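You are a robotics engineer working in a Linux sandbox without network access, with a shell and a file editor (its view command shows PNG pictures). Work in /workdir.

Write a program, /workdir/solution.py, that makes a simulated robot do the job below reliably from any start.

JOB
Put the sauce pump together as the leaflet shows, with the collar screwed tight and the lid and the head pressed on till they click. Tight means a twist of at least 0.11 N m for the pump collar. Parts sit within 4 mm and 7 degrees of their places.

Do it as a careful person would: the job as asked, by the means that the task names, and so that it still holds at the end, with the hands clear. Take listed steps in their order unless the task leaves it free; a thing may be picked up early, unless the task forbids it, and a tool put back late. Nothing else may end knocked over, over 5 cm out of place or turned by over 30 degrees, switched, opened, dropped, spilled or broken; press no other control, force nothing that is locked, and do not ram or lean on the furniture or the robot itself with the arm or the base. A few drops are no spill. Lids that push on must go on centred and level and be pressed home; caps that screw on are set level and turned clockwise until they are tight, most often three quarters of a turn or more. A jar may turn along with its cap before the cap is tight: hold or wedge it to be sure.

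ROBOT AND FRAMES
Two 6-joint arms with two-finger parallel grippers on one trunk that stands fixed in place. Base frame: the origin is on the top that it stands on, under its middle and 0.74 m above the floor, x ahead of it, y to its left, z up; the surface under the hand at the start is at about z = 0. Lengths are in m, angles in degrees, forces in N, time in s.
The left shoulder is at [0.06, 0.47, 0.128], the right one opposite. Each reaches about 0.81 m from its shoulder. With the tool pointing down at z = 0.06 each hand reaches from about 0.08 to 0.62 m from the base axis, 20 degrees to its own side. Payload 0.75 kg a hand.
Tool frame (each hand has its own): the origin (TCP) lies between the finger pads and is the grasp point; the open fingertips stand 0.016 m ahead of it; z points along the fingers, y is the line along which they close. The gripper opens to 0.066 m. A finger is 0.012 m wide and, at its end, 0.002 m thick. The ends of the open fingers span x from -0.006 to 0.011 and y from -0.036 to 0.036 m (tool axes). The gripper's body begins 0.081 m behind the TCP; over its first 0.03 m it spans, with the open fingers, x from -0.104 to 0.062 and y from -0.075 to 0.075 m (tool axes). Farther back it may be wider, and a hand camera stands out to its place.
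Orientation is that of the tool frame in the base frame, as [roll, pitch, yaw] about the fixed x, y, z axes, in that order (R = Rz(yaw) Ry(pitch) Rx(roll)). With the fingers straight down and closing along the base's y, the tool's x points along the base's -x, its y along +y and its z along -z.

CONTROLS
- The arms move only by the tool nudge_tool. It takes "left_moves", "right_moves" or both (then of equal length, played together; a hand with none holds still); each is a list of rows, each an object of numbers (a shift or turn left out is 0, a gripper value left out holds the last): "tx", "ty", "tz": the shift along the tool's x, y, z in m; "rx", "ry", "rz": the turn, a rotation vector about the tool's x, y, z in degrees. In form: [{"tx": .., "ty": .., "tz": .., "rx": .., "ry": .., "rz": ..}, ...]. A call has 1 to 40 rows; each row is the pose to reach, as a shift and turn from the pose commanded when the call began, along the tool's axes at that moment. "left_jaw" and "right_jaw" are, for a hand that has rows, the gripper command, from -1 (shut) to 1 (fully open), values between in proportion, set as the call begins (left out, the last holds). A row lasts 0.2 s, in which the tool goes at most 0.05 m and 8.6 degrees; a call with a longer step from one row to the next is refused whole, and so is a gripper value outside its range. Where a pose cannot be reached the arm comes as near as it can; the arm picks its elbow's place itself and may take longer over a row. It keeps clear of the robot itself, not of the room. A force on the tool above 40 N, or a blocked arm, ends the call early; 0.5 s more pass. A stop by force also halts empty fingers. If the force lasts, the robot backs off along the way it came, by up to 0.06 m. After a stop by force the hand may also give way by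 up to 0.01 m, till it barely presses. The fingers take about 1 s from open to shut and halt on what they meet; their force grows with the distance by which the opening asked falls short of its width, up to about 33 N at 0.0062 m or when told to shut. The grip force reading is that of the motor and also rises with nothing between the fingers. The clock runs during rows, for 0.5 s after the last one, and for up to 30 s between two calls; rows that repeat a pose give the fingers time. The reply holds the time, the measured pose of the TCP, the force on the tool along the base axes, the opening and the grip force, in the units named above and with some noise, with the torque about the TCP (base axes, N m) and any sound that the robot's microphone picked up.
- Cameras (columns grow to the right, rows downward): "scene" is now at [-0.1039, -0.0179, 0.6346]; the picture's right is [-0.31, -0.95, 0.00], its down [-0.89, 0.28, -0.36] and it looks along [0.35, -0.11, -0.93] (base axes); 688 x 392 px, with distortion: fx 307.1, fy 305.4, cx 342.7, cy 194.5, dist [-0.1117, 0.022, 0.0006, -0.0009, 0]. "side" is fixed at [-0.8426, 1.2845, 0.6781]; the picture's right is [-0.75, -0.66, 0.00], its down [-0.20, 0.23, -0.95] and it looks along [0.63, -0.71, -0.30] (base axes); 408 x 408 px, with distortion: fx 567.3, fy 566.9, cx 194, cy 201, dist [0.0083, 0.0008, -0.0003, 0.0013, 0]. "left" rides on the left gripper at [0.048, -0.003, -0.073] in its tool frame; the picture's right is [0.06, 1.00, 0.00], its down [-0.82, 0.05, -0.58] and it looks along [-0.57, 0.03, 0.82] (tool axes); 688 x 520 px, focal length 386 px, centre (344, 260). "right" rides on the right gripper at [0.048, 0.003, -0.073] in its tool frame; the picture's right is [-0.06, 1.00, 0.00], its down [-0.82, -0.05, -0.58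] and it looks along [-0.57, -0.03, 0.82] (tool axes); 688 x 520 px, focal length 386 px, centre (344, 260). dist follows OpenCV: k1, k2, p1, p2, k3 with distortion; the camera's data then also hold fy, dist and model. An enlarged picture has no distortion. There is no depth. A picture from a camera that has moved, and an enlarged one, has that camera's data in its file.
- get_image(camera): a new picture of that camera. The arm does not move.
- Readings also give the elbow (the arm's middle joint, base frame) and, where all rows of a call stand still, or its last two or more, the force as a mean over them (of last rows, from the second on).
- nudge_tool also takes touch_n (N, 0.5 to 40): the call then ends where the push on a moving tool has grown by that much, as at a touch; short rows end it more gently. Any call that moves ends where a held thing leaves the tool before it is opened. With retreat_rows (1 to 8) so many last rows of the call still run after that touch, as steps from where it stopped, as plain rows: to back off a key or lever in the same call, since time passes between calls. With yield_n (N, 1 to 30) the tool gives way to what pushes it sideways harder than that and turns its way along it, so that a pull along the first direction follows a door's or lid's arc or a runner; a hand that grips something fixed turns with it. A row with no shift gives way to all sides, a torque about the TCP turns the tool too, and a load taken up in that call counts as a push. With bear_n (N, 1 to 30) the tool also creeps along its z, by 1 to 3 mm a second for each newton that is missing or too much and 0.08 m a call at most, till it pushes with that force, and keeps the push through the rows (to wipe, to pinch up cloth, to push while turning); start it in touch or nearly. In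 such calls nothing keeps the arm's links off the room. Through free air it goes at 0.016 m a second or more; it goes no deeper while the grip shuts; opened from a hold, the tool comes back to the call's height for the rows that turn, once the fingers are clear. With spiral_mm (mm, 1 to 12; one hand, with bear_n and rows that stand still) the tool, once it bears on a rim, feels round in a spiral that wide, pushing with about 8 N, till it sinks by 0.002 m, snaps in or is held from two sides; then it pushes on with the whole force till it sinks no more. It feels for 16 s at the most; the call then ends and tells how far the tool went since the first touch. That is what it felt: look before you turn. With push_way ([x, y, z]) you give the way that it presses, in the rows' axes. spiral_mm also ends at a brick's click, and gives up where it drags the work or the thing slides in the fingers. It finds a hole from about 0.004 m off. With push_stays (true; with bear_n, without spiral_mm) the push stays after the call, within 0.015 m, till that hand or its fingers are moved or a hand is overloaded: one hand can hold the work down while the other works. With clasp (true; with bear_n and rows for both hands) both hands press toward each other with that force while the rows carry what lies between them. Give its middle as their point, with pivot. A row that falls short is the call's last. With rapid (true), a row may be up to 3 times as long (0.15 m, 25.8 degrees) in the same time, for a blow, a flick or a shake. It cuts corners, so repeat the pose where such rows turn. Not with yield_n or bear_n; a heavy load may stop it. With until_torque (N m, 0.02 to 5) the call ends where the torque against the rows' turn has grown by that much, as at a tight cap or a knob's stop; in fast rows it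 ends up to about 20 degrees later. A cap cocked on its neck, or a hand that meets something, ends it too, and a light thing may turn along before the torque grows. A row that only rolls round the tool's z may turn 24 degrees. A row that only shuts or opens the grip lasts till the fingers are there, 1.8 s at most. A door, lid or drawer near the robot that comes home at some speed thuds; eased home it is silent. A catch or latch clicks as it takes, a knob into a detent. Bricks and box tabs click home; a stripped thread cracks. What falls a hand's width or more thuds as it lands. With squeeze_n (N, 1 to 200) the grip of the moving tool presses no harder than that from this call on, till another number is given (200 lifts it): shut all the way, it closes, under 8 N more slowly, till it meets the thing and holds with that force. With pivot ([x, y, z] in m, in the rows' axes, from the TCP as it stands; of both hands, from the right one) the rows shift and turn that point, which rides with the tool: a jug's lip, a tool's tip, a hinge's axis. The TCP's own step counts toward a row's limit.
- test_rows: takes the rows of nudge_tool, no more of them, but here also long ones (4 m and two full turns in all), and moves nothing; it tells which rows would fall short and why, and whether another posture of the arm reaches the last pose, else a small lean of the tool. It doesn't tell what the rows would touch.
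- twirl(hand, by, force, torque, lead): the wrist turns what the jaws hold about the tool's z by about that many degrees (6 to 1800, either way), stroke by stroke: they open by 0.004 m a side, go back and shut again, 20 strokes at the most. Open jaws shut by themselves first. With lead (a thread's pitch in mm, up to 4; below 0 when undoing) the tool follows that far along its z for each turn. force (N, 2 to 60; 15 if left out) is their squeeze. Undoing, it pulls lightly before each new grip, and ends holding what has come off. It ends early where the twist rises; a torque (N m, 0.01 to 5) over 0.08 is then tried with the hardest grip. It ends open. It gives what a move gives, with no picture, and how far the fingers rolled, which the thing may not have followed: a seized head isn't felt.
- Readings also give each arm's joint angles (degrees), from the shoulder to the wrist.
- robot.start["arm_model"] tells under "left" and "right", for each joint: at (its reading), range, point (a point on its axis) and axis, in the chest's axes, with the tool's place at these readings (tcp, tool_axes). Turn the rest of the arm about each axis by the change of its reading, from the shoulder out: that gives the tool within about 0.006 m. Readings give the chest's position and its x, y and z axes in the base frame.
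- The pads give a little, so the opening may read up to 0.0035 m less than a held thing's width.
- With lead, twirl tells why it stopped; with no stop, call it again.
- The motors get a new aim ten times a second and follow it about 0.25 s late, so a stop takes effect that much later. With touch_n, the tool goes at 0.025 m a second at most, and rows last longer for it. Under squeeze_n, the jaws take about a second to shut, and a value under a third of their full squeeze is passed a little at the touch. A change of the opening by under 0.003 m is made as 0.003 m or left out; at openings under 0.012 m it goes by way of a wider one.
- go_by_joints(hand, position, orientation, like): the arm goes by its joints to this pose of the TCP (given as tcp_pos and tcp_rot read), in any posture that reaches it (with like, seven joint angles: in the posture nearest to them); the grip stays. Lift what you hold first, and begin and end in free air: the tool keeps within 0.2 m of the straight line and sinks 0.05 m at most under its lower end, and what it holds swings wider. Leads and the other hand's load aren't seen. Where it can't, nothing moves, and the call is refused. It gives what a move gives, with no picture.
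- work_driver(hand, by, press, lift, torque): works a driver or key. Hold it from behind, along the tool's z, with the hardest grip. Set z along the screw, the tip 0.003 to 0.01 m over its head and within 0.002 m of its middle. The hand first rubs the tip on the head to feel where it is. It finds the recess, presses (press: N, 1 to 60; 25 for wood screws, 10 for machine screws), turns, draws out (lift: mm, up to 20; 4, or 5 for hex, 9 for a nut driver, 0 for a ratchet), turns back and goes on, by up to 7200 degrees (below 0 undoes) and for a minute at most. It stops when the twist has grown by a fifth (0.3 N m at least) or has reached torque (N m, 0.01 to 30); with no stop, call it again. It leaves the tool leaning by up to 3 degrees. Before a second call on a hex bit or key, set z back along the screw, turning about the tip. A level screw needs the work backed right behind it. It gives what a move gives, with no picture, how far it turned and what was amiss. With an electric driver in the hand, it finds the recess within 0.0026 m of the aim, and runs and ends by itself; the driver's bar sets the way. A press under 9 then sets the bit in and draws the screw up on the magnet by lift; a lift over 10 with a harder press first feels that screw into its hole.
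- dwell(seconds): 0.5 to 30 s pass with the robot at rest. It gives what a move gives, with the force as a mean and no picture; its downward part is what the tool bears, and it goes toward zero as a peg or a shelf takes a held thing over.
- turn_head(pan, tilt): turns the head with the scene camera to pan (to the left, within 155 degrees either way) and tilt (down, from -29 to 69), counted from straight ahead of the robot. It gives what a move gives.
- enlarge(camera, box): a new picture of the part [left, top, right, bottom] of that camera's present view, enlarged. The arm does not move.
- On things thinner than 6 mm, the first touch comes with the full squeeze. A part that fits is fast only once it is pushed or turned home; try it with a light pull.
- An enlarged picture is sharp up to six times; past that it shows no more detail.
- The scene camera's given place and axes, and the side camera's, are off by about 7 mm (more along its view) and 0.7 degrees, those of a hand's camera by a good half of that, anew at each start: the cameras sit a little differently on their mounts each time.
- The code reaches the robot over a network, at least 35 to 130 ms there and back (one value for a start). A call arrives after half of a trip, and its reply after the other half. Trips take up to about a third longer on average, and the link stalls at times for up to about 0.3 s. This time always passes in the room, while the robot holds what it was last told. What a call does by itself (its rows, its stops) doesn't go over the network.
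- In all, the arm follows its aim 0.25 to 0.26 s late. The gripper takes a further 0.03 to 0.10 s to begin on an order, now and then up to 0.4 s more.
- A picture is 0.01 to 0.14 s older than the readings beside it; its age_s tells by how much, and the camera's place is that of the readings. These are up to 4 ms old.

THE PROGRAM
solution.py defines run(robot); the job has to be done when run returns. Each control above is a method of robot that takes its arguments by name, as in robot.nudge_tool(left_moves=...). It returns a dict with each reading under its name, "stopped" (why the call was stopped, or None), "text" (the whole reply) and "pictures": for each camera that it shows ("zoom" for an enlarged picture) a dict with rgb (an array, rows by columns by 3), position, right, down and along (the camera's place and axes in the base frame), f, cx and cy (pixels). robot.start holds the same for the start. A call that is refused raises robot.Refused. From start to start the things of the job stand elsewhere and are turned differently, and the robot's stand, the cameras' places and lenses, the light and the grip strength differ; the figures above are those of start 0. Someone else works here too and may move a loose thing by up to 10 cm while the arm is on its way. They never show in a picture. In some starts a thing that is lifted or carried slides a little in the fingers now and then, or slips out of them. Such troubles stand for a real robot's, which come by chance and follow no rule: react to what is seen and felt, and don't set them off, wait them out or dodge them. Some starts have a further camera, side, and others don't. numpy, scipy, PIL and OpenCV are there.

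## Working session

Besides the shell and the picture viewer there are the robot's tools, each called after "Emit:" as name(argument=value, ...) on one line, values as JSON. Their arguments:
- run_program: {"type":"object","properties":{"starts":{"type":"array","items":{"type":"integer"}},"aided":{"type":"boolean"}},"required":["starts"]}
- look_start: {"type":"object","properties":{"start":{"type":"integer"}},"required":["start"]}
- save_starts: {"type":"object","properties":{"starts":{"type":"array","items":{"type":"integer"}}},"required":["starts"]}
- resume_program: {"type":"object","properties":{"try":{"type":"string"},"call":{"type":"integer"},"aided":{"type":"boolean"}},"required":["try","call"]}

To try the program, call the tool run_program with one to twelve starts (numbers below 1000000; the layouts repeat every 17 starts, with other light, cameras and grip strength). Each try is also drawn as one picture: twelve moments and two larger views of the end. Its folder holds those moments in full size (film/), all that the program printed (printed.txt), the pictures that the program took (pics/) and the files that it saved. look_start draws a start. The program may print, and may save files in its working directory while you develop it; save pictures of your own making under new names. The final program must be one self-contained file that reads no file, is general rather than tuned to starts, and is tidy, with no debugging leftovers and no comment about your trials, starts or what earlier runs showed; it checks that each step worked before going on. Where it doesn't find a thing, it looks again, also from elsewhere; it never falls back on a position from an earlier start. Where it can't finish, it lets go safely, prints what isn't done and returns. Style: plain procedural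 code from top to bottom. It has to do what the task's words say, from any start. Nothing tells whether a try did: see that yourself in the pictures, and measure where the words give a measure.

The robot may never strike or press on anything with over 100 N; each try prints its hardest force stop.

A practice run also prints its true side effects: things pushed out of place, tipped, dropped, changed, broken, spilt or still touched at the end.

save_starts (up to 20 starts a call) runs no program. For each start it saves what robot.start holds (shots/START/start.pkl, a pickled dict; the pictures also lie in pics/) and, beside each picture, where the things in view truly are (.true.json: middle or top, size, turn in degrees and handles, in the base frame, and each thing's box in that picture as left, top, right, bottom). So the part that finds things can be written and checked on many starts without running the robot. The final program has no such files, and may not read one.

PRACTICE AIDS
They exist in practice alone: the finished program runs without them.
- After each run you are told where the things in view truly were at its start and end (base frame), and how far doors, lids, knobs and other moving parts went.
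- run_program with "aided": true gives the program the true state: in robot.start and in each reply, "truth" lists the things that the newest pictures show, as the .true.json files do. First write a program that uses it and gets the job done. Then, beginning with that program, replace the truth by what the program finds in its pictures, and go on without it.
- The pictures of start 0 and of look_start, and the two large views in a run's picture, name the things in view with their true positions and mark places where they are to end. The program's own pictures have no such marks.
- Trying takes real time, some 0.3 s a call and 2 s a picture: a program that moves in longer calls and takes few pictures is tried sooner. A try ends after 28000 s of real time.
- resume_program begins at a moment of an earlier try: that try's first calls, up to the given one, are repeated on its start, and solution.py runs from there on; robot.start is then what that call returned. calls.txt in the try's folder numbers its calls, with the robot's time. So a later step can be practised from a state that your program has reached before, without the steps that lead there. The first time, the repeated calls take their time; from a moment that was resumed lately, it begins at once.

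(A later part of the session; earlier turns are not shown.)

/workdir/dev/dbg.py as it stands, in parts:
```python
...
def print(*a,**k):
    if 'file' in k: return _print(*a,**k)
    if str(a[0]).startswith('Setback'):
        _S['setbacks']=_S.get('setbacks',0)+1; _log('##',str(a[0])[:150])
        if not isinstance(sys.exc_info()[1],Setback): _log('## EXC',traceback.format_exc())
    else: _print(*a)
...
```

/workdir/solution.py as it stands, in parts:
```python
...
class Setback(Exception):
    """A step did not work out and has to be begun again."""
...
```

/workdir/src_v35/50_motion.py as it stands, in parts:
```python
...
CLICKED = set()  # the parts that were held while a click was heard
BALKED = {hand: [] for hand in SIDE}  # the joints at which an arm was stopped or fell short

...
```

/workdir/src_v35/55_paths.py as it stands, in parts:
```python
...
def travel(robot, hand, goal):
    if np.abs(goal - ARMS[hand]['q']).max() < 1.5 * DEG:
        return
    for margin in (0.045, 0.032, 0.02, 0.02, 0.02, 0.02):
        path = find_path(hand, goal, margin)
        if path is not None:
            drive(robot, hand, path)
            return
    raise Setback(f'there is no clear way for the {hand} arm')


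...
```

Emit:
run_program(starts=[612,629,646,636,653,640,657,644,643,631,632,639], aided=true)

```text
start 612: the program ran to its end; ended at 901 s after 552 calls; force stops 0; side effects: none; picture: runs/040_start612/film.png
truly, at the start (base frame, m): sauce pot middle [0.213, -0.044, 0.059], turned -116.0 degrees; pump barrel middle [0.28, -0.217, 0.073], turned -38.0 degrees; valve ball middle [0.237, -0.319, 0.007], turned 14.0 degrees; pump spring middle [0.083, -0.262, 0.01], turned -89.0 degrees; pump plunger middle [0.19, -0.27, 0.058], turned -90.0 degrees; pot lid middle [0.354, 0.262, 0.025], turned 166.0 degrees; pump collar middle [0.214, 0.135, 0.026], turned -112.0 degrees; pump head middle [0.081, 0.163, 0.016], turned -26.0 degrees; label feeder middle [0.226, 0.64, 0.038], turned -90.0 degrees; sauce pump works board middle [0.24, -0.23, 0.017], turned -90.0 degrees; sauce pump cap board middle [0.255, 0.17, 0.009], turned -90.0 degrees; sauce pump leaflet middle [0.503, -0.043, 0.133], turned -89.0 degrees
truly, at the end (base frame, m): sauce pot middle [0.213, -0.044, 0.059], turned -116.0 degrees; pump barrel middle [0.213, -0.043, 0.094], turned -16.0 degrees; pump spring middle [0.213, -0.043, 0.089], turned -44.0 degrees; pump plunger middle [0.213, -0.044, 0.176], turned 58.0 degrees; pot lid middle [0.213, -0.044, 0.124], turned -107.0 degrees; pump collar middle [0.213, -0.044, 0.148], turned -169.0 degrees; pump head middle [0.191, -0.034, 0.227], turned -114.0 degrees; sauce pump works board middle [0.24, -0.23, 0.017], turned -90.0 degrees; sauce pump cap board middle [0.255, 0.17, 0.009], turned -90.0 degrees; label feeder middle [0.226, 0.64, 0.038], turned -90.0 degrees; sauce pump leaflet middle [0.503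, -0.043, 0.133], turned -89.0 degrees
The sauce pump is put together.
real 1722 s, setbacks 1

start 629: the program ran to its end; ended at 886 s after 526 calls; force stops 0; side effects: none; picture: runs/040_start629/film.png
truly, at the start (base frame, m): sauce pot middle [0.213, -0.044, 0.059], turned -116.0 degrees; pump barrel middle [0.28, -0.217, 0.073], turned -38.0 degrees; valve ball middle [0.237, -0.319, 0.007], turned 14.0 degrees; pump spring middle [0.083, -0.262, 0.01], turned -89.0 degrees; pump plunger middle [0.19, -0.27, 0.058], turned -90.0 degrees; pot lid middle [0.354, 0.262, 0.025], turned 166.0 degrees; pump collar middle [0.214, 0.135, 0.026], turned -112.0 degrees; pump head middle [0.081, 0.163, 0.016], turned -26.0 degrees; label feeder middle [0.226, 0.64, 0.038], turned -90.0 degrees; sauce pump works board middle [0.24, -0.23, 0.017], turned -90.0 degrees; sauce pump cap board middle [0.255, 0.17, 0.009], turned -90.0 degrees; sauce pump leaflet middle [0.503, -0.043, 0.133], turned -89.0 degrees
truly, at the end (base frame, m): sauce pot middle [0.213, -0.044, 0.059], turned -116.0 degrees; pump barrel middle [0.213, -0.044, 0.094], turned -12.0 degrees; pump spring middle [0.213, -0.043, 0.089], turned -134.0 degrees; pump plunger middle [0.213, -0.044, 0.176], turned 58.0 degrees; pot lid middle [0.213, -0.044, 0.124], turned -16.0 degrees; pump collar middle [0.213, -0.044, 0.148], turned -108.0 degrees; pump head middle [0.191, -0.034, 0.227], turned -115.0 degrees; sauce pump works board middle [0.24, -0.23, 0.017], turned -90.0 degrees; sauce pump cap board middle [0.255, 0.17, 0.009], turned -90.0 degrees; label feeder middle [0.226, 0.64, 0.038], turned -90.0 degrees; sauce pump leaflet middle [0.503, -0.043, 0.133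], turned -89.0 degrees
The sauce pump is put together.
real 1689 s, setbacks 0

start 646: the program ran to its end; ended at 917 s after 585 calls; force stops 0; side effects: none; picture: runs/040_start646/film.png
truly, at the start (base frame, m): sauce pot middle [0.213, -0.044, 0.059], turned -116.0 degrees; pump barrel middle [0.28, -0.217, 0.073], turned -38.0 degrees; pump spring middle [0.083, -0.262, 0.01], turned -89.0 degrees; pump plunger middle [0.19, -0.27, 0.058], turned -90.0 degrees; pot lid middle [0.354, 0.262, 0.025], turned 166.0 degrees; pump collar middle [0.214, 0.135, 0.026], turned -112.0 degrees; pump head middle [0.081, 0.163, 0.016], turned -26.0 degrees; label feeder middle [0.226, 0.64, 0.038], turned -90.0 degrees; sauce pump works board middle [0.24, -0.23, 0.017], turned -90.0 degrees; sauce pump cap board middle [0.255, 0.17, 0.009], turned -90.0 degrees
truly, at the end (base frame, m): sauce pot middle [0.213, -0.044, 0.059], turned -116.0 degrees; pump barrel middle [0.212, -0.043, 0.094], turned -15.0 degrees; pump spring middle [0.213, -0.044, 0.089], turned -175.0 degrees; pump plunger middle [0.213, -0.043, 0.176], turned 148.0 degrees; pot lid middle [0.213, -0.044, 0.124], turned -15.0 degrees; pump collar middle [0.213, -0.044, 0.148], turned -170.0 degrees; pump head middle [0.19, -0.033, 0.227], turned -114.0 degrees; sauce pump works board middle [0.239, -0.231, 0.017], turned -90.0 degrees; sauce pump cap board middle [0.255, 0.17, 0.009], turned -90.0 degrees; label feeder middle [0.226, 0.64, 0.038], turned -90.0 degrees; sauce pump leaflet middle [0.503, -0.043, 0.133], turned -89.0 degrees
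The sauce pump is put together.
real 1728 s, setbacks 1

start 636: the program ran to its end; ended at 881 s after 554 calls; force stops 0; side effects: none; picture: runs/040_start636/film.png
truly, at the start (base frame, m): sauce pot middle [0.157, -0.035, 0.059], turned -39.0 degrees; pump barrel middle [0.246, -0.385, 0.016], turned 2.0 degrees; pump spring middle [-0.014, -0.137, 0.01], turned -107.0 degrees; pump plunger middle [0.09, -0.27, 0.058], turned -90.0 degrees; pot lid middle [0.197, 0.249, 0.028], turned 92.0 degrees; pump collar middle [0.037, 0.249, 0.023], turned -170.0 degrees; pump head middle [0.083, 0.12, 0.024], turned -164.0 degrees; sauce pump leaflet middle [0.401, -0.036, 0.133], turned -90.0 degrees; sauce pump cap board middle [0.155, 0.17, 0.009], turned -90.0 degrees; sauce pump works board middle [0.14, -0.23, 0.017], turned -90.0 degrees
truly, at the end (base frame, m): sauce pot middle [0.157, -0.036, 0.059], turned -39.0 degrees; pump barrel middle [0.158, -0.036, 0.094], turned 172.0 degrees; pump spring middle [0.157, -0.037, 0.089], turned 98.0 degrees; pump plunger middle [0.157, -0.037, 0.176], turned 116.0 degrees; pot lid middle [0.157, -0.036, 0.124], turned 75.0 degrees; pump collar middle [0.157, -0.036, 0.148], turned -95.0 degrees; pump head middle [0.14, -0.056, 0.228], turned -40.0 degrees; sauce pump works board middle [0.14, -0.231, 0.017], turned -90.0 degrees; sauce pump cap board middle [0.155, 0.17, 0.009], turned -90.0 degrees; label feeder middle [0.126, 0.64, 0.038], turned -90.0 degrees; sauce pump leaflet middle [0.401, -0.036, 0.133], turned -90.0 degrees
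The sauce pump is put together.
real 1697 s, setbacks 0

start 653: the program ran to its end; ended at 849 s after 500 calls; force stops 0; side effects: none; picture: runs/040_start653/film.png
truly, at the start (base frame, m): sauce pot middle [0.157, -0.035, 0.059], turned -39.0 degrees; pump barrel middle [0.246, -0.385, 0.016], turned 2.0 degrees; valve ball middle [0.157, -0.22, 0.015], turned -104.0 degrees; pump spring middle [-0.014, -0.137, 0.01], turned -107.0 degrees; pump plunger middle [0.09, -0.27, 0.058], turned -90.0 degrees; pot lid middle [0.197, 0.249, 0.028], turned 92.0 degrees; pump collar middle [0.037, 0.249, 0.023], turned -170.0 degrees; pump head middle [0.083, 0.12, 0.024], turned -164.0 degrees; label feeder middle [0.126, 0.64, 0.038], turned -90.0 degrees; sauce pump cap board middle [0.155, 0.17, 0.009], turned -90.0 degrees; sauce pump works board middle [0.14, -0.23, 0.017], turned -90.0 degrees
truly, at the end (base frame, m): sauce pot middle [0.157, -0.036, 0.059], turned -39.0 degrees; pump barrel middle [0.157, -0.035, 0.094], turned 158.0 degrees; pump spring middle [0.157, -0.035, 0.089], turned 99.0 degrees; pump plunger middle [0.157, -0.035, 0.176], turned 108.0 degrees; pot lid middle [0.157, -0.036, 0.124], turned 80.0 degrees; pump collar middle [0.157, -0.036, 0.148], turned -44.0 degrees; pump head middle [0.141, -0.054, 0.228], turned -39.0 degrees; sauce pump works board middle [0.14, -0.23, 0.017], turned -90.0 degrees; sauce pump cap board middle [0.155, 0.17, 0.009], turned -90.0 degrees; sauce pump leaflet middle [0.401, -0.036, 0.133], turned -90.0 degrees; label feeder middle [0.126, 0.64, 0.038], turned -90.0 degrees
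The sauce pump is put together.
real 1634 s, setbacks 0

start 640: the program ran to its end; ended at 892 s after 537 calls; force stops 0; side effects: none; picture: runs/040_start640/film.png
truly, at the start (base frame, m): sauce pot middle [0.259, -0.03, 0.059], turned 170.0 degrees; pump barrel middle [0.325, -0.204, 0.073], turned 106.0 degrees; valve ball middle [0.123, -0.2, 0.015], turned 38.0 degrees; pump spring middle [0.182, -0.114, 0.01], turned 26.0 degrees; pump plunger middle [0.194, -0.273, 0.058], turned -79.0 degrees; pot lid middle [0.303, 0.246, 0.028], turned 110.0 degrees; pump collar middle [0.173, 0.246, 0.026], turned 85.0 degrees; pump head middle [0.06, 0.155, 0.016], turned -8.0 degrees; sauce pump leaflet middle [0.503, 0.005, 0.133], turned -89.0 degrees; sauce pump cap board middle [0.255, 0.17, 0.009], turned -90.0 degrees; sauce pump works board middle [0.235, -0.225, 0.017], turned -79.0 degrees
truly, at the end (base frame, m): sauce pot middle [0.259, -0.029, 0.059], turned 170.0 degrees; pump barrel middle [0.259, -0.029, 0.094], turned 135.0 degrees; valve ball middle [0.259, -0.029, 0.041], turned 37.0 degrees; pump spring middle [0.259, -0.029, 0.089], turned -130.0 degrees; pump plunger middle [0.259, -0.029, 0.176], turned 147.0 degrees; pot lid middle [0.259, -0.029, 0.124], turned -56.0 degrees; pump collar middle [0.259, -0.029, 0.148], turned 108.0 degrees; pump head middle [0.264, -0.004, 0.227], turned 169.0 degrees; sauce pump works board middle [0.235, -0.226, 0.017], turned -79.0 degrees; sauce pump cap board middle [0.255, 0.17, 0.009], turned -90.0 degrees; label feeder middle [0.226, 0.64, 0.038], turned -90.0 degrees
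The sauce pump is put together.
real 1702 s, setbacks 0

start 657: the program ran to its end; ended at 887 s after 556 calls; force stops 0; side effects: none; picture: runs/040_start657/film.png
truly, at the start (base frame, m): sauce pot middle [0.259, -0.03, 0.059], turned 170.0 degrees; pump barrel middle [0.325, -0.204, 0.073], turned 106.0 degrees; valve ball middle [0.123, -0.2, 0.015], turned 38.0 degrees; pump spring middle [0.182, -0.114, 0.01], turned 26.0 degrees; pump plunger middle [0.194, -0.273, 0.058], turned -79.0 degrees; pot lid middle [0.303, 0.246, 0.028], turned 110.0 degrees; pump collar middle [0.173, 0.246, 0.026], turned 85.0 degrees; pump head middle [0.06, 0.155, 0.016], turned -8.0 degrees; sauce pump leaflet middle [0.503, 0.005, 0.133], turned -89.0 degrees; sauce pump cap board middle [0.255, 0.17, 0.009], turned -90.0 degrees; sauce pump works board middle [0.235, -0.225, 0.017], turned -79.0 degrees
truly, at the end (base frame, m): sauce pot middle [0.259, -0.03, 0.059], turned 170.0 degrees; pump barrel middle [0.259, -0.03, 0.094], turned 136.0 degrees; valve ball middle [0.259, -0.03, 0.041], turned 22.0 degrees; pump spring middle [0.26, -0.03, 0.089], turned 128.0 degrees; pump plunger middle [0.259, -0.03, 0.176], turned 146.0 degrees; pot lid middle [0.259, -0.03, 0.124], turned -54.0 degrees; pump collar middle [0.259, -0.03, 0.148], turned 123.0 degrees; pump head middle [0.264, -0.006, 0.227], turned 170.0 degrees; sauce pump works board middle [0.235, -0.225, 0.017], turned -79.0 degrees; sauce pump cap board middle [0.255, 0.17, 0.009], turned -90.0 degrees; label feeder middle [0.226, 0.64, 0.038], turned -90.0 degrees
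The sauce pump is put together.
real 1700 s, setbacks 0

start 644: the program ran to its end; ended at 888 s after 557 calls; force stops 0; side effects: none; picture: runs/040_start644/film.png
truly, at the start (base frame, m): sauce pot middle [0.196, -0.034, 0.059], turned 153.0 degrees; pump barrel middle [0.292, -0.168, 0.073], turned -86.0 degrees; pump spring middle [0.231, -0.259, 0.046], turned -149.0 degrees; pump plunger middle [0.177, -0.273, 0.058], turned -95.0 degrees; pot lid middle [0.315, 0.17, 0.028], turned -90.0 degrees; pump collar middle [0.121, 0.248, 0.022], turned 133.0 degrees; pump head middle [0.069, 0.135, 0.016], turned -146.0 degrees; sauce pump leaflet middle [0.5, -0.081, 0.133], turned -92.0 degrees; sauce pump cap board middle [0.255, 0.17, 0.009], turned -90.0 degrees; sauce pump works board middle [0.231, -0.237, 0.017], turned -95.0 degrees
truly, at the end (base frame, m): sauce pot middle [0.196, -0.034, 0.059], turned 153.0 degrees; pump barrel middle [0.197, -0.035, 0.094], turned -62.0 degrees; pump spring middle [0.198, -0.035, 0.089], turned -149.0 degrees; pump plunger middle [0.197, -0.034, 0.176], turned 52.0 degrees; pot lid middle [0.196, -0.034, 0.124], turned -120.0 degrees; pump collar middle [0.196, -0.034, 0.148], turned 168.0 degrees; pump head middle [0.209, -0.013, 0.227], turned 151.0 degrees; sauce pump works board middle [0.23, -0.238, 0.017], turned -95.0 degrees; sauce pump cap board middle [0.255, 0.17, 0.009], turned -90.0 degrees; label feeder middle [0.226, 0.64, 0.038], turned -90.0 degrees; sauce pump leaflet middle [0.5, -0.081, 0.133], turned -92.0 degrees
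The sauce pump is put together.
real 1711 s, setbacks 1

start 643: the program ran to its end; ended at 797 s after 497 calls; force stops 0; side effects: none; picture: runs/040_start643/film.png
truly, at the start (base frame, m): sauce pot middle [0.181, -0.052, 0.059], turned -4.0 degrees; pump barrel middle [0.137, -0.206, 0.073], turned 117.0 degrees; valve ball middle [0.005, -0.272, 0.007], turned -119.0 degrees; pump spring middle [0.373, -0.353, 0.01], turned -175.0 degrees; pump plunger middle [0.19, -0.27, 0.058], turned -90.0 degrees; pot lid middle [0.305, 0.195, 0.028], turned 16.0 degrees; pump collar middle [0.189, 0.211, 0.026], turned -87.0 degrees; pump head middle [0.098, 0.221, 0.018], turned -98.0 degrees; sauce pump works board middle [0.24, -0.23, 0.017], turned -90.0 degrees; label feeder middle [0.226, 0.64, 0.038], turned -90.0 degrees; sauce pump cap board middle [0.251, 0.172, 0.009], turned -87.0 degrees
truly, at the end (base frame, m): sauce pot middle [0.181, -0.052, 0.059], turned -4.0 degrees; pump barrel middle [0.181, -0.052, 0.094], turned 56.0 degrees; pump spring middle [0.181, -0.053, 0.089], turned -114.0 degrees; pump plunger middle [0.181, -0.053, 0.176], turned 59.0 degrees; pot lid middle [0.181, -0.052, 0.124], turned -150.0 degrees; pump collar middle [0.181, -0.052, 0.148], turned 150.0 degrees; pump head middle [0.179, -0.078, 0.227], turned -4.0 degrees; sauce pump works board middle [0.24, -0.23, 0.017], turned -90.0 degrees; sauce pump cap board middle [0.251, 0.172, 0.009], turned -87.0 degrees; label feeder middle [0.226, 0.64, 0.038], turned -90.0 degrees; sauce pump leaflet middle [0.495, -0.03, 0.133], turned -90.0 degrees
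The sauce pump is put together.
real 1527 s, setbacks 0

start 631: the program ran to its end; ended at 781 s after 491 calls; force stops 0; side effects: none; picture: runs/040_start631/film.png
truly, at the start (base frame, m): sauce pot middle [0.183, -0.05, 0.059], turned -68.0 degrees; pump barrel middle [0.209, -0.176, 0.073], turned 159.0 degrees; valve ball middle [0.342, -0.293, 0.015], turned 113.0 degrees; pump spring middle [0.213, -0.348, 0.01], turned -178.0 degrees; pump plunger middle [0.19, -0.27, 0.058], turned -90.0 degrees; pot lid middle [0.298, 0.118, 0.028], turned 106.0 degrees; pump collar middle [0.163, 0.265, 0.023], turned 131.0 degrees; pump head middle [0.087, 0.176, 0.013], turned -131.0 degrees; sauce pump leaflet middle [0.502, -0.02, 0.133], turned -91.0 degrees; sauce pump cap board middle [0.255, 0.17, 0.009], turned -90.0 degrees; sauce pump works board middle [0.24, -0.23, 0.017], turned -90.0 degrees
truly, at the end (base frame, m): sauce pot middle [0.183, -0.05, 0.059], turned -68.0 degrees; pump barrel middle [0.183, -0.049, 0.094], turned 173.0 degrees; pump spring middle [0.183, -0.049, 0.089], turned -114.0 degrees; pump plunger middle [0.183, -0.049, 0.176], turned 150.0 degrees; pot lid middle [0.183, -0.05, 0.124], turned -60.0 degrees; pump collar middle [0.183, -0.05, 0.148], turned -60.0 degrees; pump head middle [0.16, -0.058, 0.228], turned -70.0 degrees; sauce pump works board middle [0.239, -0.23, 0.017], turned -90.0 degrees; sauce pump cap board middle [0.255, 0.17, 0.009], turned -90.0 degrees; label feeder middle [0.226, 0.64, 0.038], turned -90.0 degrees
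The sauce pump is put together.
real 1530 s, setbacks 0

start 632: the program ran to its end; ended at 839 s after 519 calls; force stops 0; side effects: none; picture: runs/040_start632/film.png
truly, at the start (base frame, m): sauce pot middle [0.202, -0.04, 0.059], turned -59.0 degrees; pump barrel middle [0.323, -0.07, 0.016], turned 179.0 degrees; valve ball middle [0.258, -0.201, 0.015], turned 40.0 degrees; pump spring middle [0.081, -0.273, 0.01], turned -90.0 degrees; pump plunger middle [0.19, -0.27, 0.058], turned -90.0 degrees; pot lid middle [0.321, 0.186, 0.028], turned -84.0 degrees; pump collar middle [0.22, 0.189, 0.026], turned -95.0 degrees; pump head middle [0.146, 0.326, 0.016], turned 78.0 degrees; sauce pump leaflet middle [0.501, 0.032, 0.133], turned -93.0 degrees; sauce pump works board middle [0.24, -0.23, 0.017], turned -90.0 degrees; sauce pump cap board middle [0.255, 0.17, 0.009], turned -90.0 degrees
truly, at the end (base frame, m): sauce pot middle [0.202, -0.04, 0.059], turned -59.0 degrees; pump barrel middle [0.203, -0.04, 0.094], turned -115.0 degrees; valve ball middle [0.202, -0.04, 0.041], turned 58.0 degrees; pump spring middle [0.203, -0.04, 0.089], turned -159.0 degrees; pump plunger middle [0.203, -0.04, 0.176], turned 58.0 degrees; pot lid middle [0.202, -0.04, 0.124], turned 33.0 degrees; pump collar middle [0.202, -0.04, 0.148], turned -51.0 degrees; pump head middle [0.181, -0.052, 0.228], turned -61.0 degrees; sauce pump works board middle [0.24, -0.231, 0.017], turned -90.0 degrees; sauce pump cap board middle [0.255, 0.17, 0.009], turned -90.0 degrees; label feeder middle [0.226, 0.64, 0.038], turned -90.0 degrees
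The sauce pump is put together.
real 1603 s, setbacks 0

start 639: the program ran to its end; ended at 820 s after 521 calls; force stops 0; side effects: none; picture: runs/040_start639/film.png
truly, at the start (base frame, m): sauce pot middle [0.227, -0.056, 0.059], turned -15.0 degrees; pump barrel middle [0.313, -0.304, 0.073], turned 114.0 degrees; valve ball middle [0.253, -0.276, 0.015], turned -21.0 degrees; pump spring middle [0.153, -0.232, 0.046], turned 146.0 degrees; pump plunger middle [0.179, -0.286, 0.058], turned -92.0 degrees; pot lid middle [0.311, 0.203, 0.028], turned 12.0 degrees; pump collar middle [0.354, 0.079, 0.024], turned -19.0 degrees; pump head middle [0.265, 0.038, 0.016], turned -59.0 degrees; label feeder middle [0.226, 0.64, 0.038], turned -90.0 degrees; sauce pump works board middle [0.23, -0.248, 0.017], turned -92.0 degrees; sauce pump cap board middle [0.255, 0.17, 0.009], turned -90.0 degrees; sauce pump leaflet middle [0.495, -0.03, 0.133], turned -90.0 degrees
truly, at the end (base frame, m): sauce pot middle [0.226, -0.056, 0.059], turned -15.0 degrees; pump barrel middle [0.226, -0.056, 0.094], turned 157.0 degrees; pump spring middle [0.227, -0.056, 0.089], turned 173.0 degrees; pump plunger middle [0.226, -0.056, 0.176], turned 132.0 degrees; pot lid middle [0.226, -0.056, 0.124], turned 120.0 degrees; pump collar middle [0.226, -0.056, 0.148], turned -81.0 degrees; pump head middle [0.22, -0.08, 0.228], turned -14.0 degrees; sauce pump works board middle [0.23, -0.248, 0.017], turned -92.0 degrees; sauce pump cap board middle [0.255, 0.17, 0.009], turned -90.0 degrees; label feeder middle [0.226, 0.64, 0.038], turned -90.0 degrees
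The sauce pump is put together.
real 1590 s, setbacks 0
```

```bash
cd /workdir && cp keep/final_035.py solution.py && grep "##" runs/040_*/log.txt | cut -c1-220
```

```text
runs/040_start612/log.txt: 226/ 489 c159  ## Setback: the fingers do not get to the ball
runs/040_start644/log.txt:  54/ 117 c43  ## Setback: the left arm was stopped: stopped in row 8 (left hand): the held thing left the tool; the commanded pose is now the measured one
runs/040_start646/log.txt: 758/1442 c501  ## Setback: the head had to be taken anew
```

```bash
cd /workdir && grep -B16 -A3 "## Setback" runs/040_start612/log.txt | cut -c1-210; echo; grep -B14 -A1 "## Setback" runs/040_start646/log.txt | cut -c1-210; echo; for d in runs/040_*; do echo $d $(grep "SEAT head" $d/log.txt | tail -1 | cut -d' ' -f3- | sed 's/.*SEAT//') $(grep "roll 0.7" $d/log.txt | tail -1 | sed 's/.*M/M/; s/lid.*//') $(grep FINAL $d/log.txt | grep -o "head [^;]*;" | sed 's/.*\]//') $(grep -c point_spout $d/log.txt); done
```

```text
 202/ 447 c147    drive right n1 push 0 want [ 15.9 285.  -46.3] short [-3.1  2.4  5. ] F [-5.8, -5.6, -1.5] w 53.8 q [40.  4. 96. 53. 68. 92.]
 202/ 450 c148    obs 26 pot [78] pot [78] | pot [-0.4  0.5  0. ] 0.0 | right [2.2 0.6 1.1] 1.4 err [ 1.6  0.4 -0. ]
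 202/ 451 c148    find ball False 0.10 true [0.237, -0.319, 0.007] 0
 202/ 451 c148      saved 27
 206/ 454 c149    drive right n1 push 0 want [  31.7 -174.8   11. ] short [-0.  -2.5 -1.5] F [6.9, 3.4, 1.6] w 53.8 q [ 14.   2.  95.  44. 101.  80.]
 206/ 457 c150    obs 28 pot [74] pot [74] | pot [-0.   0.4  0. ] 0.0 | right [ 0.2 -0.1  2.3] 0.5 err [ 1.6  0.8 -0. ]
 206/ 457 c150    find ball True 0.47 [ 240.9 -321.1    6.5] lean 0 true [0.237, -0.319, 0.007] 0
 206/ 457 c150      saved 29
 206/ 457 c150   fetch ball
 215/ 467 c151    drive right n2 push 0 want [ -90.8  -59.  -190.1] short [ 1.  -1.8 -2.2] F [5.7, 4.4, -0.3] w 53.8 q [ 41. -13. 138.   0.  56. -49.]
 215/ 470 c152    obs 30 ball [73] pot [71] | ball [1.3 0.6 0.4] 0.0 | right [-4.2 -3.1 -1.2] 0.9 | pot [0.2 1.3 0. ] 0.0 err [ 3.4 -3.5 -0.1]
 215/ 473 c152    close_on right ball 621
 218/ 475 c153     jaws {'right_jaw': -0.15} 0.0471 0.0278
 221/ 479 c155     settle right [ 7.4  1.4 -8.9] 2.0 -> [0.2 0.2 0.7] 1.2 in 2
 226/ 485 c158     settle right [  0.2   0.2 -35.3] 1.2 -> [-5.9 -3.8 -8. ] 0.1 in 3
 226/ 489 c159     obs 31 ball [73 66] pot [71  0] | ball [-0.1 -0.4  0.7] 0.0 | right [-0.5 -0.1 -1.3] 0.4 | pot [0.1 0.  0. ] 0.0 err [ 3.2 -3.9  0.6]
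 226/ 489 c159  ## Setback: the fingers do not get to the ball
 226/ 489 c159  recover
 231/ 494 c161   jaws {'right_jaw': 0.12} 0.0471 0.0369
 233/ 495 c162  install ball

 736/1409 c492     settle left [-0.4 -0.6  1.2] 0.6 -> [-0.4 -0.6  1.2] 0.6 in 0
 740/1412 c493     jaws {'left_jaw': -1.0, 'squeeze_n': 200} 0.0363 0.066
 740/1412 c493    lift head
 743/1415 c494     settle left [ 0.   0.  55.6] 0.0 -> [ 0.4 -1.6  3.2] 0.8 in 1
 743/1418 c495    obs 79 head [77] pot [0] | head [ 0.9  0.1 -0.2] 0.5 | left [ 0.8 -0.   0.1] 0.1 
 743/1418 c495   insert head
 743/1418 c495    hand_over head
 743/1418 c495     plan_handover left head 0.036
 743/1421 c495     set_down head
 751/1431 c496      drive left n2 push 0 want [280.3 244.5  -3.9] short [ 1.5  2.5 -1.2] F [-7.4, 1.2, -0.1] w 36.3 q [-16.   9. 114.  -2.  73.  -7.]
 751/1434 c497      obs 80 head [76] pot [0] | head [ 0.1 -0.   0. ] 0.4 
 755/1439 c499      settle left [  1.4   2.5 -46. ] 0.7 -> [-1.4  0.2 -1.3] 0.5 in 2
 757/1440 c500         truth head [0.328, 0.396, 0.016] yaw 52.0 tilt 180
 757/1440 c500      jaws {'left_jaw': 0.37} 0.0453 0.066
 758/1442 c501  ## Setback: the head had to be taken anew
 758/1442 c501  recover

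runs/040_start612 head True [0.1 0.3 0.2] [-0.7 -0.5 0.5] M [-0.16, 0.07, 0.42] collar 0.148 -169.0 y-114.0 t1; 0
runs/040_start629 head True [ 0.6 -0.3 0.3] [-1.6 -0.6 0.1] M [-0.07, -0.02, 0.39] collar 0.148 -108.0 y-115.0 t2; 0
runs/040_start631 head True [0.1 0.9 0.1] [-0.1 -0. 1.1] M [-0.27, 0.29, 0.4] collar 0.148 -60.0 y-70.0 t0; 0
runs/040_start632 head True [ 0.8 -0.3 0.3] [-1.6 -0.6 -0. ] M [-0.11, 0.04, 0.41] collar 0.148 -51.0 y-61.0 t2; 0
runs/040_start636 head True [-1.5 -1.9 0.3] [-0.5 -0.8 -0.6] M [-0.21, -0.06, 0.43] collar 0.148 -95.0 y-40.0 t1; 0
runs/040_start639 head True [-0.7 -0.9 0.3] [-1.3 0.7 -0.1] M [0.17, -0.04, 0.42] collar 0.148 -81.0 y-14.0 t1; 0
runs/040_start640 head True [-0.1 0.5 0.4] [-2.4 0.7 -0. ] M [0.04, -0.01, 0.46] collar 0.148 108.0 y169.0 t2; 0
runs/040_start643 head True [-0.6 -0.4 0.5] [ 2.4 -0.3 -1.1] M [0.02, 0.24, 0.47] collar 0.148 150.0 y-4.0 t3; 0
runs/040_start644 head True [ 1. -0.6 0.2] [-0.9 0. -0.1] M [-0.19, 0.3, 0.48] collar 0.148 168.0 y151.0 t1; 0
runs/040_start646 head True [0.2 0.7 0.6] [-2.3 -2.1 0.6] M [-0.07, 0.23, 0.4] collar 0.148 -169.0 y-114.0 t3; 0
runs/040_start653 head True [-0.4 -0. 0.3] [-1.7 -0.9 -0.3] M [-0.21, -0.13, 0.47] collar 0.148 -43.0 y-39.0 t2; 0
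runs/040_start657 head True [-0.1 0.1 0.1] [-2.3 0.4 0.2] M [-0.2, 0.21, 0.42] collar 0.148 123.0 y170.0 t2; 0
```

View /workdir/runs/040_start612/o031.jpg

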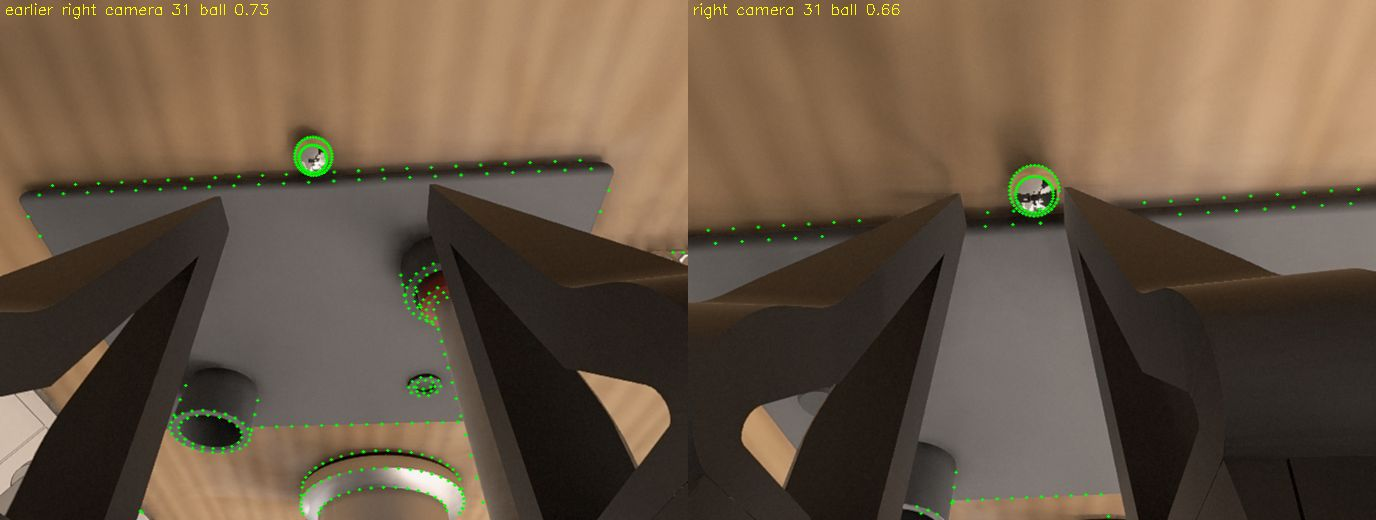

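```bash
cd /workdir && grep -A16 "## Setback" runs/040_start612/log.txt | cut -c1-200; for r in 034 040; do python3 - $r <<'E'
import sys,glob,re,numpy as np
n=[];res=[]
for f in glob.glob(f'/workdir/runs/{sys.argv[1]}_*/log.txt'):
    for m in re.finditer(r'settle \w+ \[.*?\] [\d.]+ -> \[(.*?)\] ([\d.]+) in (\d+)',open(f).read()):
        n.append(int(m[3])); res.append(np.linalg.norm(np.array(m[1].split(),float)))
print(sys.argv[1],len(n),np.mean(n),np.percentile(res,[50,90,99,100]),(np.array(res)>5).sum())
E
done
```

```text
 226/ 489 c159  ## Setback: the fingers do not get to the ball
 226/ 489 c159  recover
 231/ 494 c161   jaws {'right_jaw': 0.12} 0.0471 0.0369
 233/ 495 c162  install ball
 233/ 495 c162   survey
 236/ 498 c163    drive right n1 push 0 want [ 29.1 -57.9 222.3] short [ 0.8 -1.7 -0.8] F [-0.4, 1.9, -5.5] w 36.9 q [ 25. -22. 100.   0. 100.   0.]
 236/ 508 c172   fetch ball
 246/ 516 c173    drive right n2 push 0 want [ -39.2   44.8 -229.9] short [-2.3  0.8 -3.6] F [4.6, 1.1, 1.2] w 36.9 q [ 40. -13. 138.  -0.  55. 130.]
 246/ 517 c174    obs 32 ball [76] pot [0] | ball [0.8 1.  0.2] 0.0 | right [-1.5 -0.7  0.4] 0.9 err [ 3.9 -0.7  0.8]
 246/ 523 c174    close_on right ball 1773
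 249/ 525 c175     jaws {'right_jaw': -0.15} 0.0471 0.0278
 250/ 526 c176     settle right [  1.8   1.9 -12.6] 1.3 -> [-1.5 -1.2  0.2] 0.2 in 1
 254/ 529 c178     settle right [ -1.5  -1.2 -35.8] 0.2 -> [ 0.6 -1.2  0.3] 0.5 in 2
 254/ 532 c179     obs 33 ball [76 58] pot [0 0] | ball [-0.   0.2  0.2] 0.0 | right [ 1.1 -0.2 -0.5] 0.4 err [ 3.9 -0.6  1. ]
 256/ 534 c180     settle right [-0.4 -0.9  0.9] 0.2 -> [-0.5 -0.4  0.9] 0.3 in 1
 259/ 536 c181     jaws {'right_jaw': -1.0, 'squeeze_n': 12} 0.0471 0.0117
 259/ 536 c181    lift ball
034 641 1.7020280811232449 [1.36381817 2.56124969 4.88358828 5.55877684] 6
040 656 1.5518292682926829 [ 1.26885775  2.47386007  4.79586467 10.64189833] 5
```

```bash
cd /workdir && python3 - <<'E'
def sub(f,a,b):
    s=open(f).read(); assert s.count(a)==1,(f,a,s.count(a)); open(f,'w').write(s.replace(a,b))
sub('src/55_paths.py',"""            return
    raise Setback(f'there is no clear way""","""            return
    BALKED[hand].append(goal)
    raise Setback(f'there is no clear way""")
sub('src/50_motion.py',"# the joints at which an arm was stopped or fell short","# joints to shun: where an arm was stopped, or which it could not get to")
E
python3 build.py final && python3 dev/tidy.py && rm -rf src_v36 && cp -r src src_v36 && cp solution.py keep/final_041.py && diff keep/final_035.py solution.py
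```

```text
unused top run
1997 lines
[]
[] 0
809a810
> BALKED = {hand: [] for hand in SIDE}  # joints to shun: where an arm was stopped, or which it could not get to
881a883
>             BALKED[hand].append(arm['q'])
885a888
>                 BALKED[hand].append(arm['q'])
906c909
<     if free:
---
>     if free and reply[hand + '_ft_force'][2] < BEARING:
914a918,922
> def relax(robot, hand):
>     """Ends a push by commanding the arm to where it is."""
>     drive(robot, hand, [ARMS[hand]['q']], free=False)
> 
> 
950c958
<     """Moves straight to a pose and trims till a point that rides with the tool is in place, or the hand bears on something."""
---
>     """Moves straight to a pose and trims till a point that rides with the tool is in place, or the hand rests on something."""
958a967
>             relax(robot, hand)
976a986
> BERTH = dict.fromkeys(('pole', 'left base', 'right base'), 0.025)  # the gap that the robot keeps to its own body
993,994c1003,1005
<         near = np.nonzero(norm(P - middle_of(name), axis=1) < SIZE[name] + radii + AMPLE)[0]
<         distance[near] = np.minimum(distance[near], thing_distance(name, apply(inv(world(name)), P[near])))
---
>         berth = BERTH.get(name, 0)
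>         near = np.nonzero(norm(P - middle_of(name), axis=1) < SIZE[name] + berth + radii + AMPLE)[0]
>         distance[near] = np.minimum(distance[near], thing_distance(name, apply(inv(world(name)), P[near])) - berth)
1044a1056
>     BALKED[hand].append(goal)
1053a1066,1067
>     for joints in BALKED[hand]:
>         cost = cost + (np.abs(q - joints).max(-1) < 20 * DEG).any(-1)
1743c1757
<     drive(robot, hand, [ARMS[hand]['q']], free=False)
---
>     relax(robot, hand)
1880c1894
<         drive(robot, hand, [ARMS[hand]['q']], free=False)
---
>         relax(robot, hand)
```

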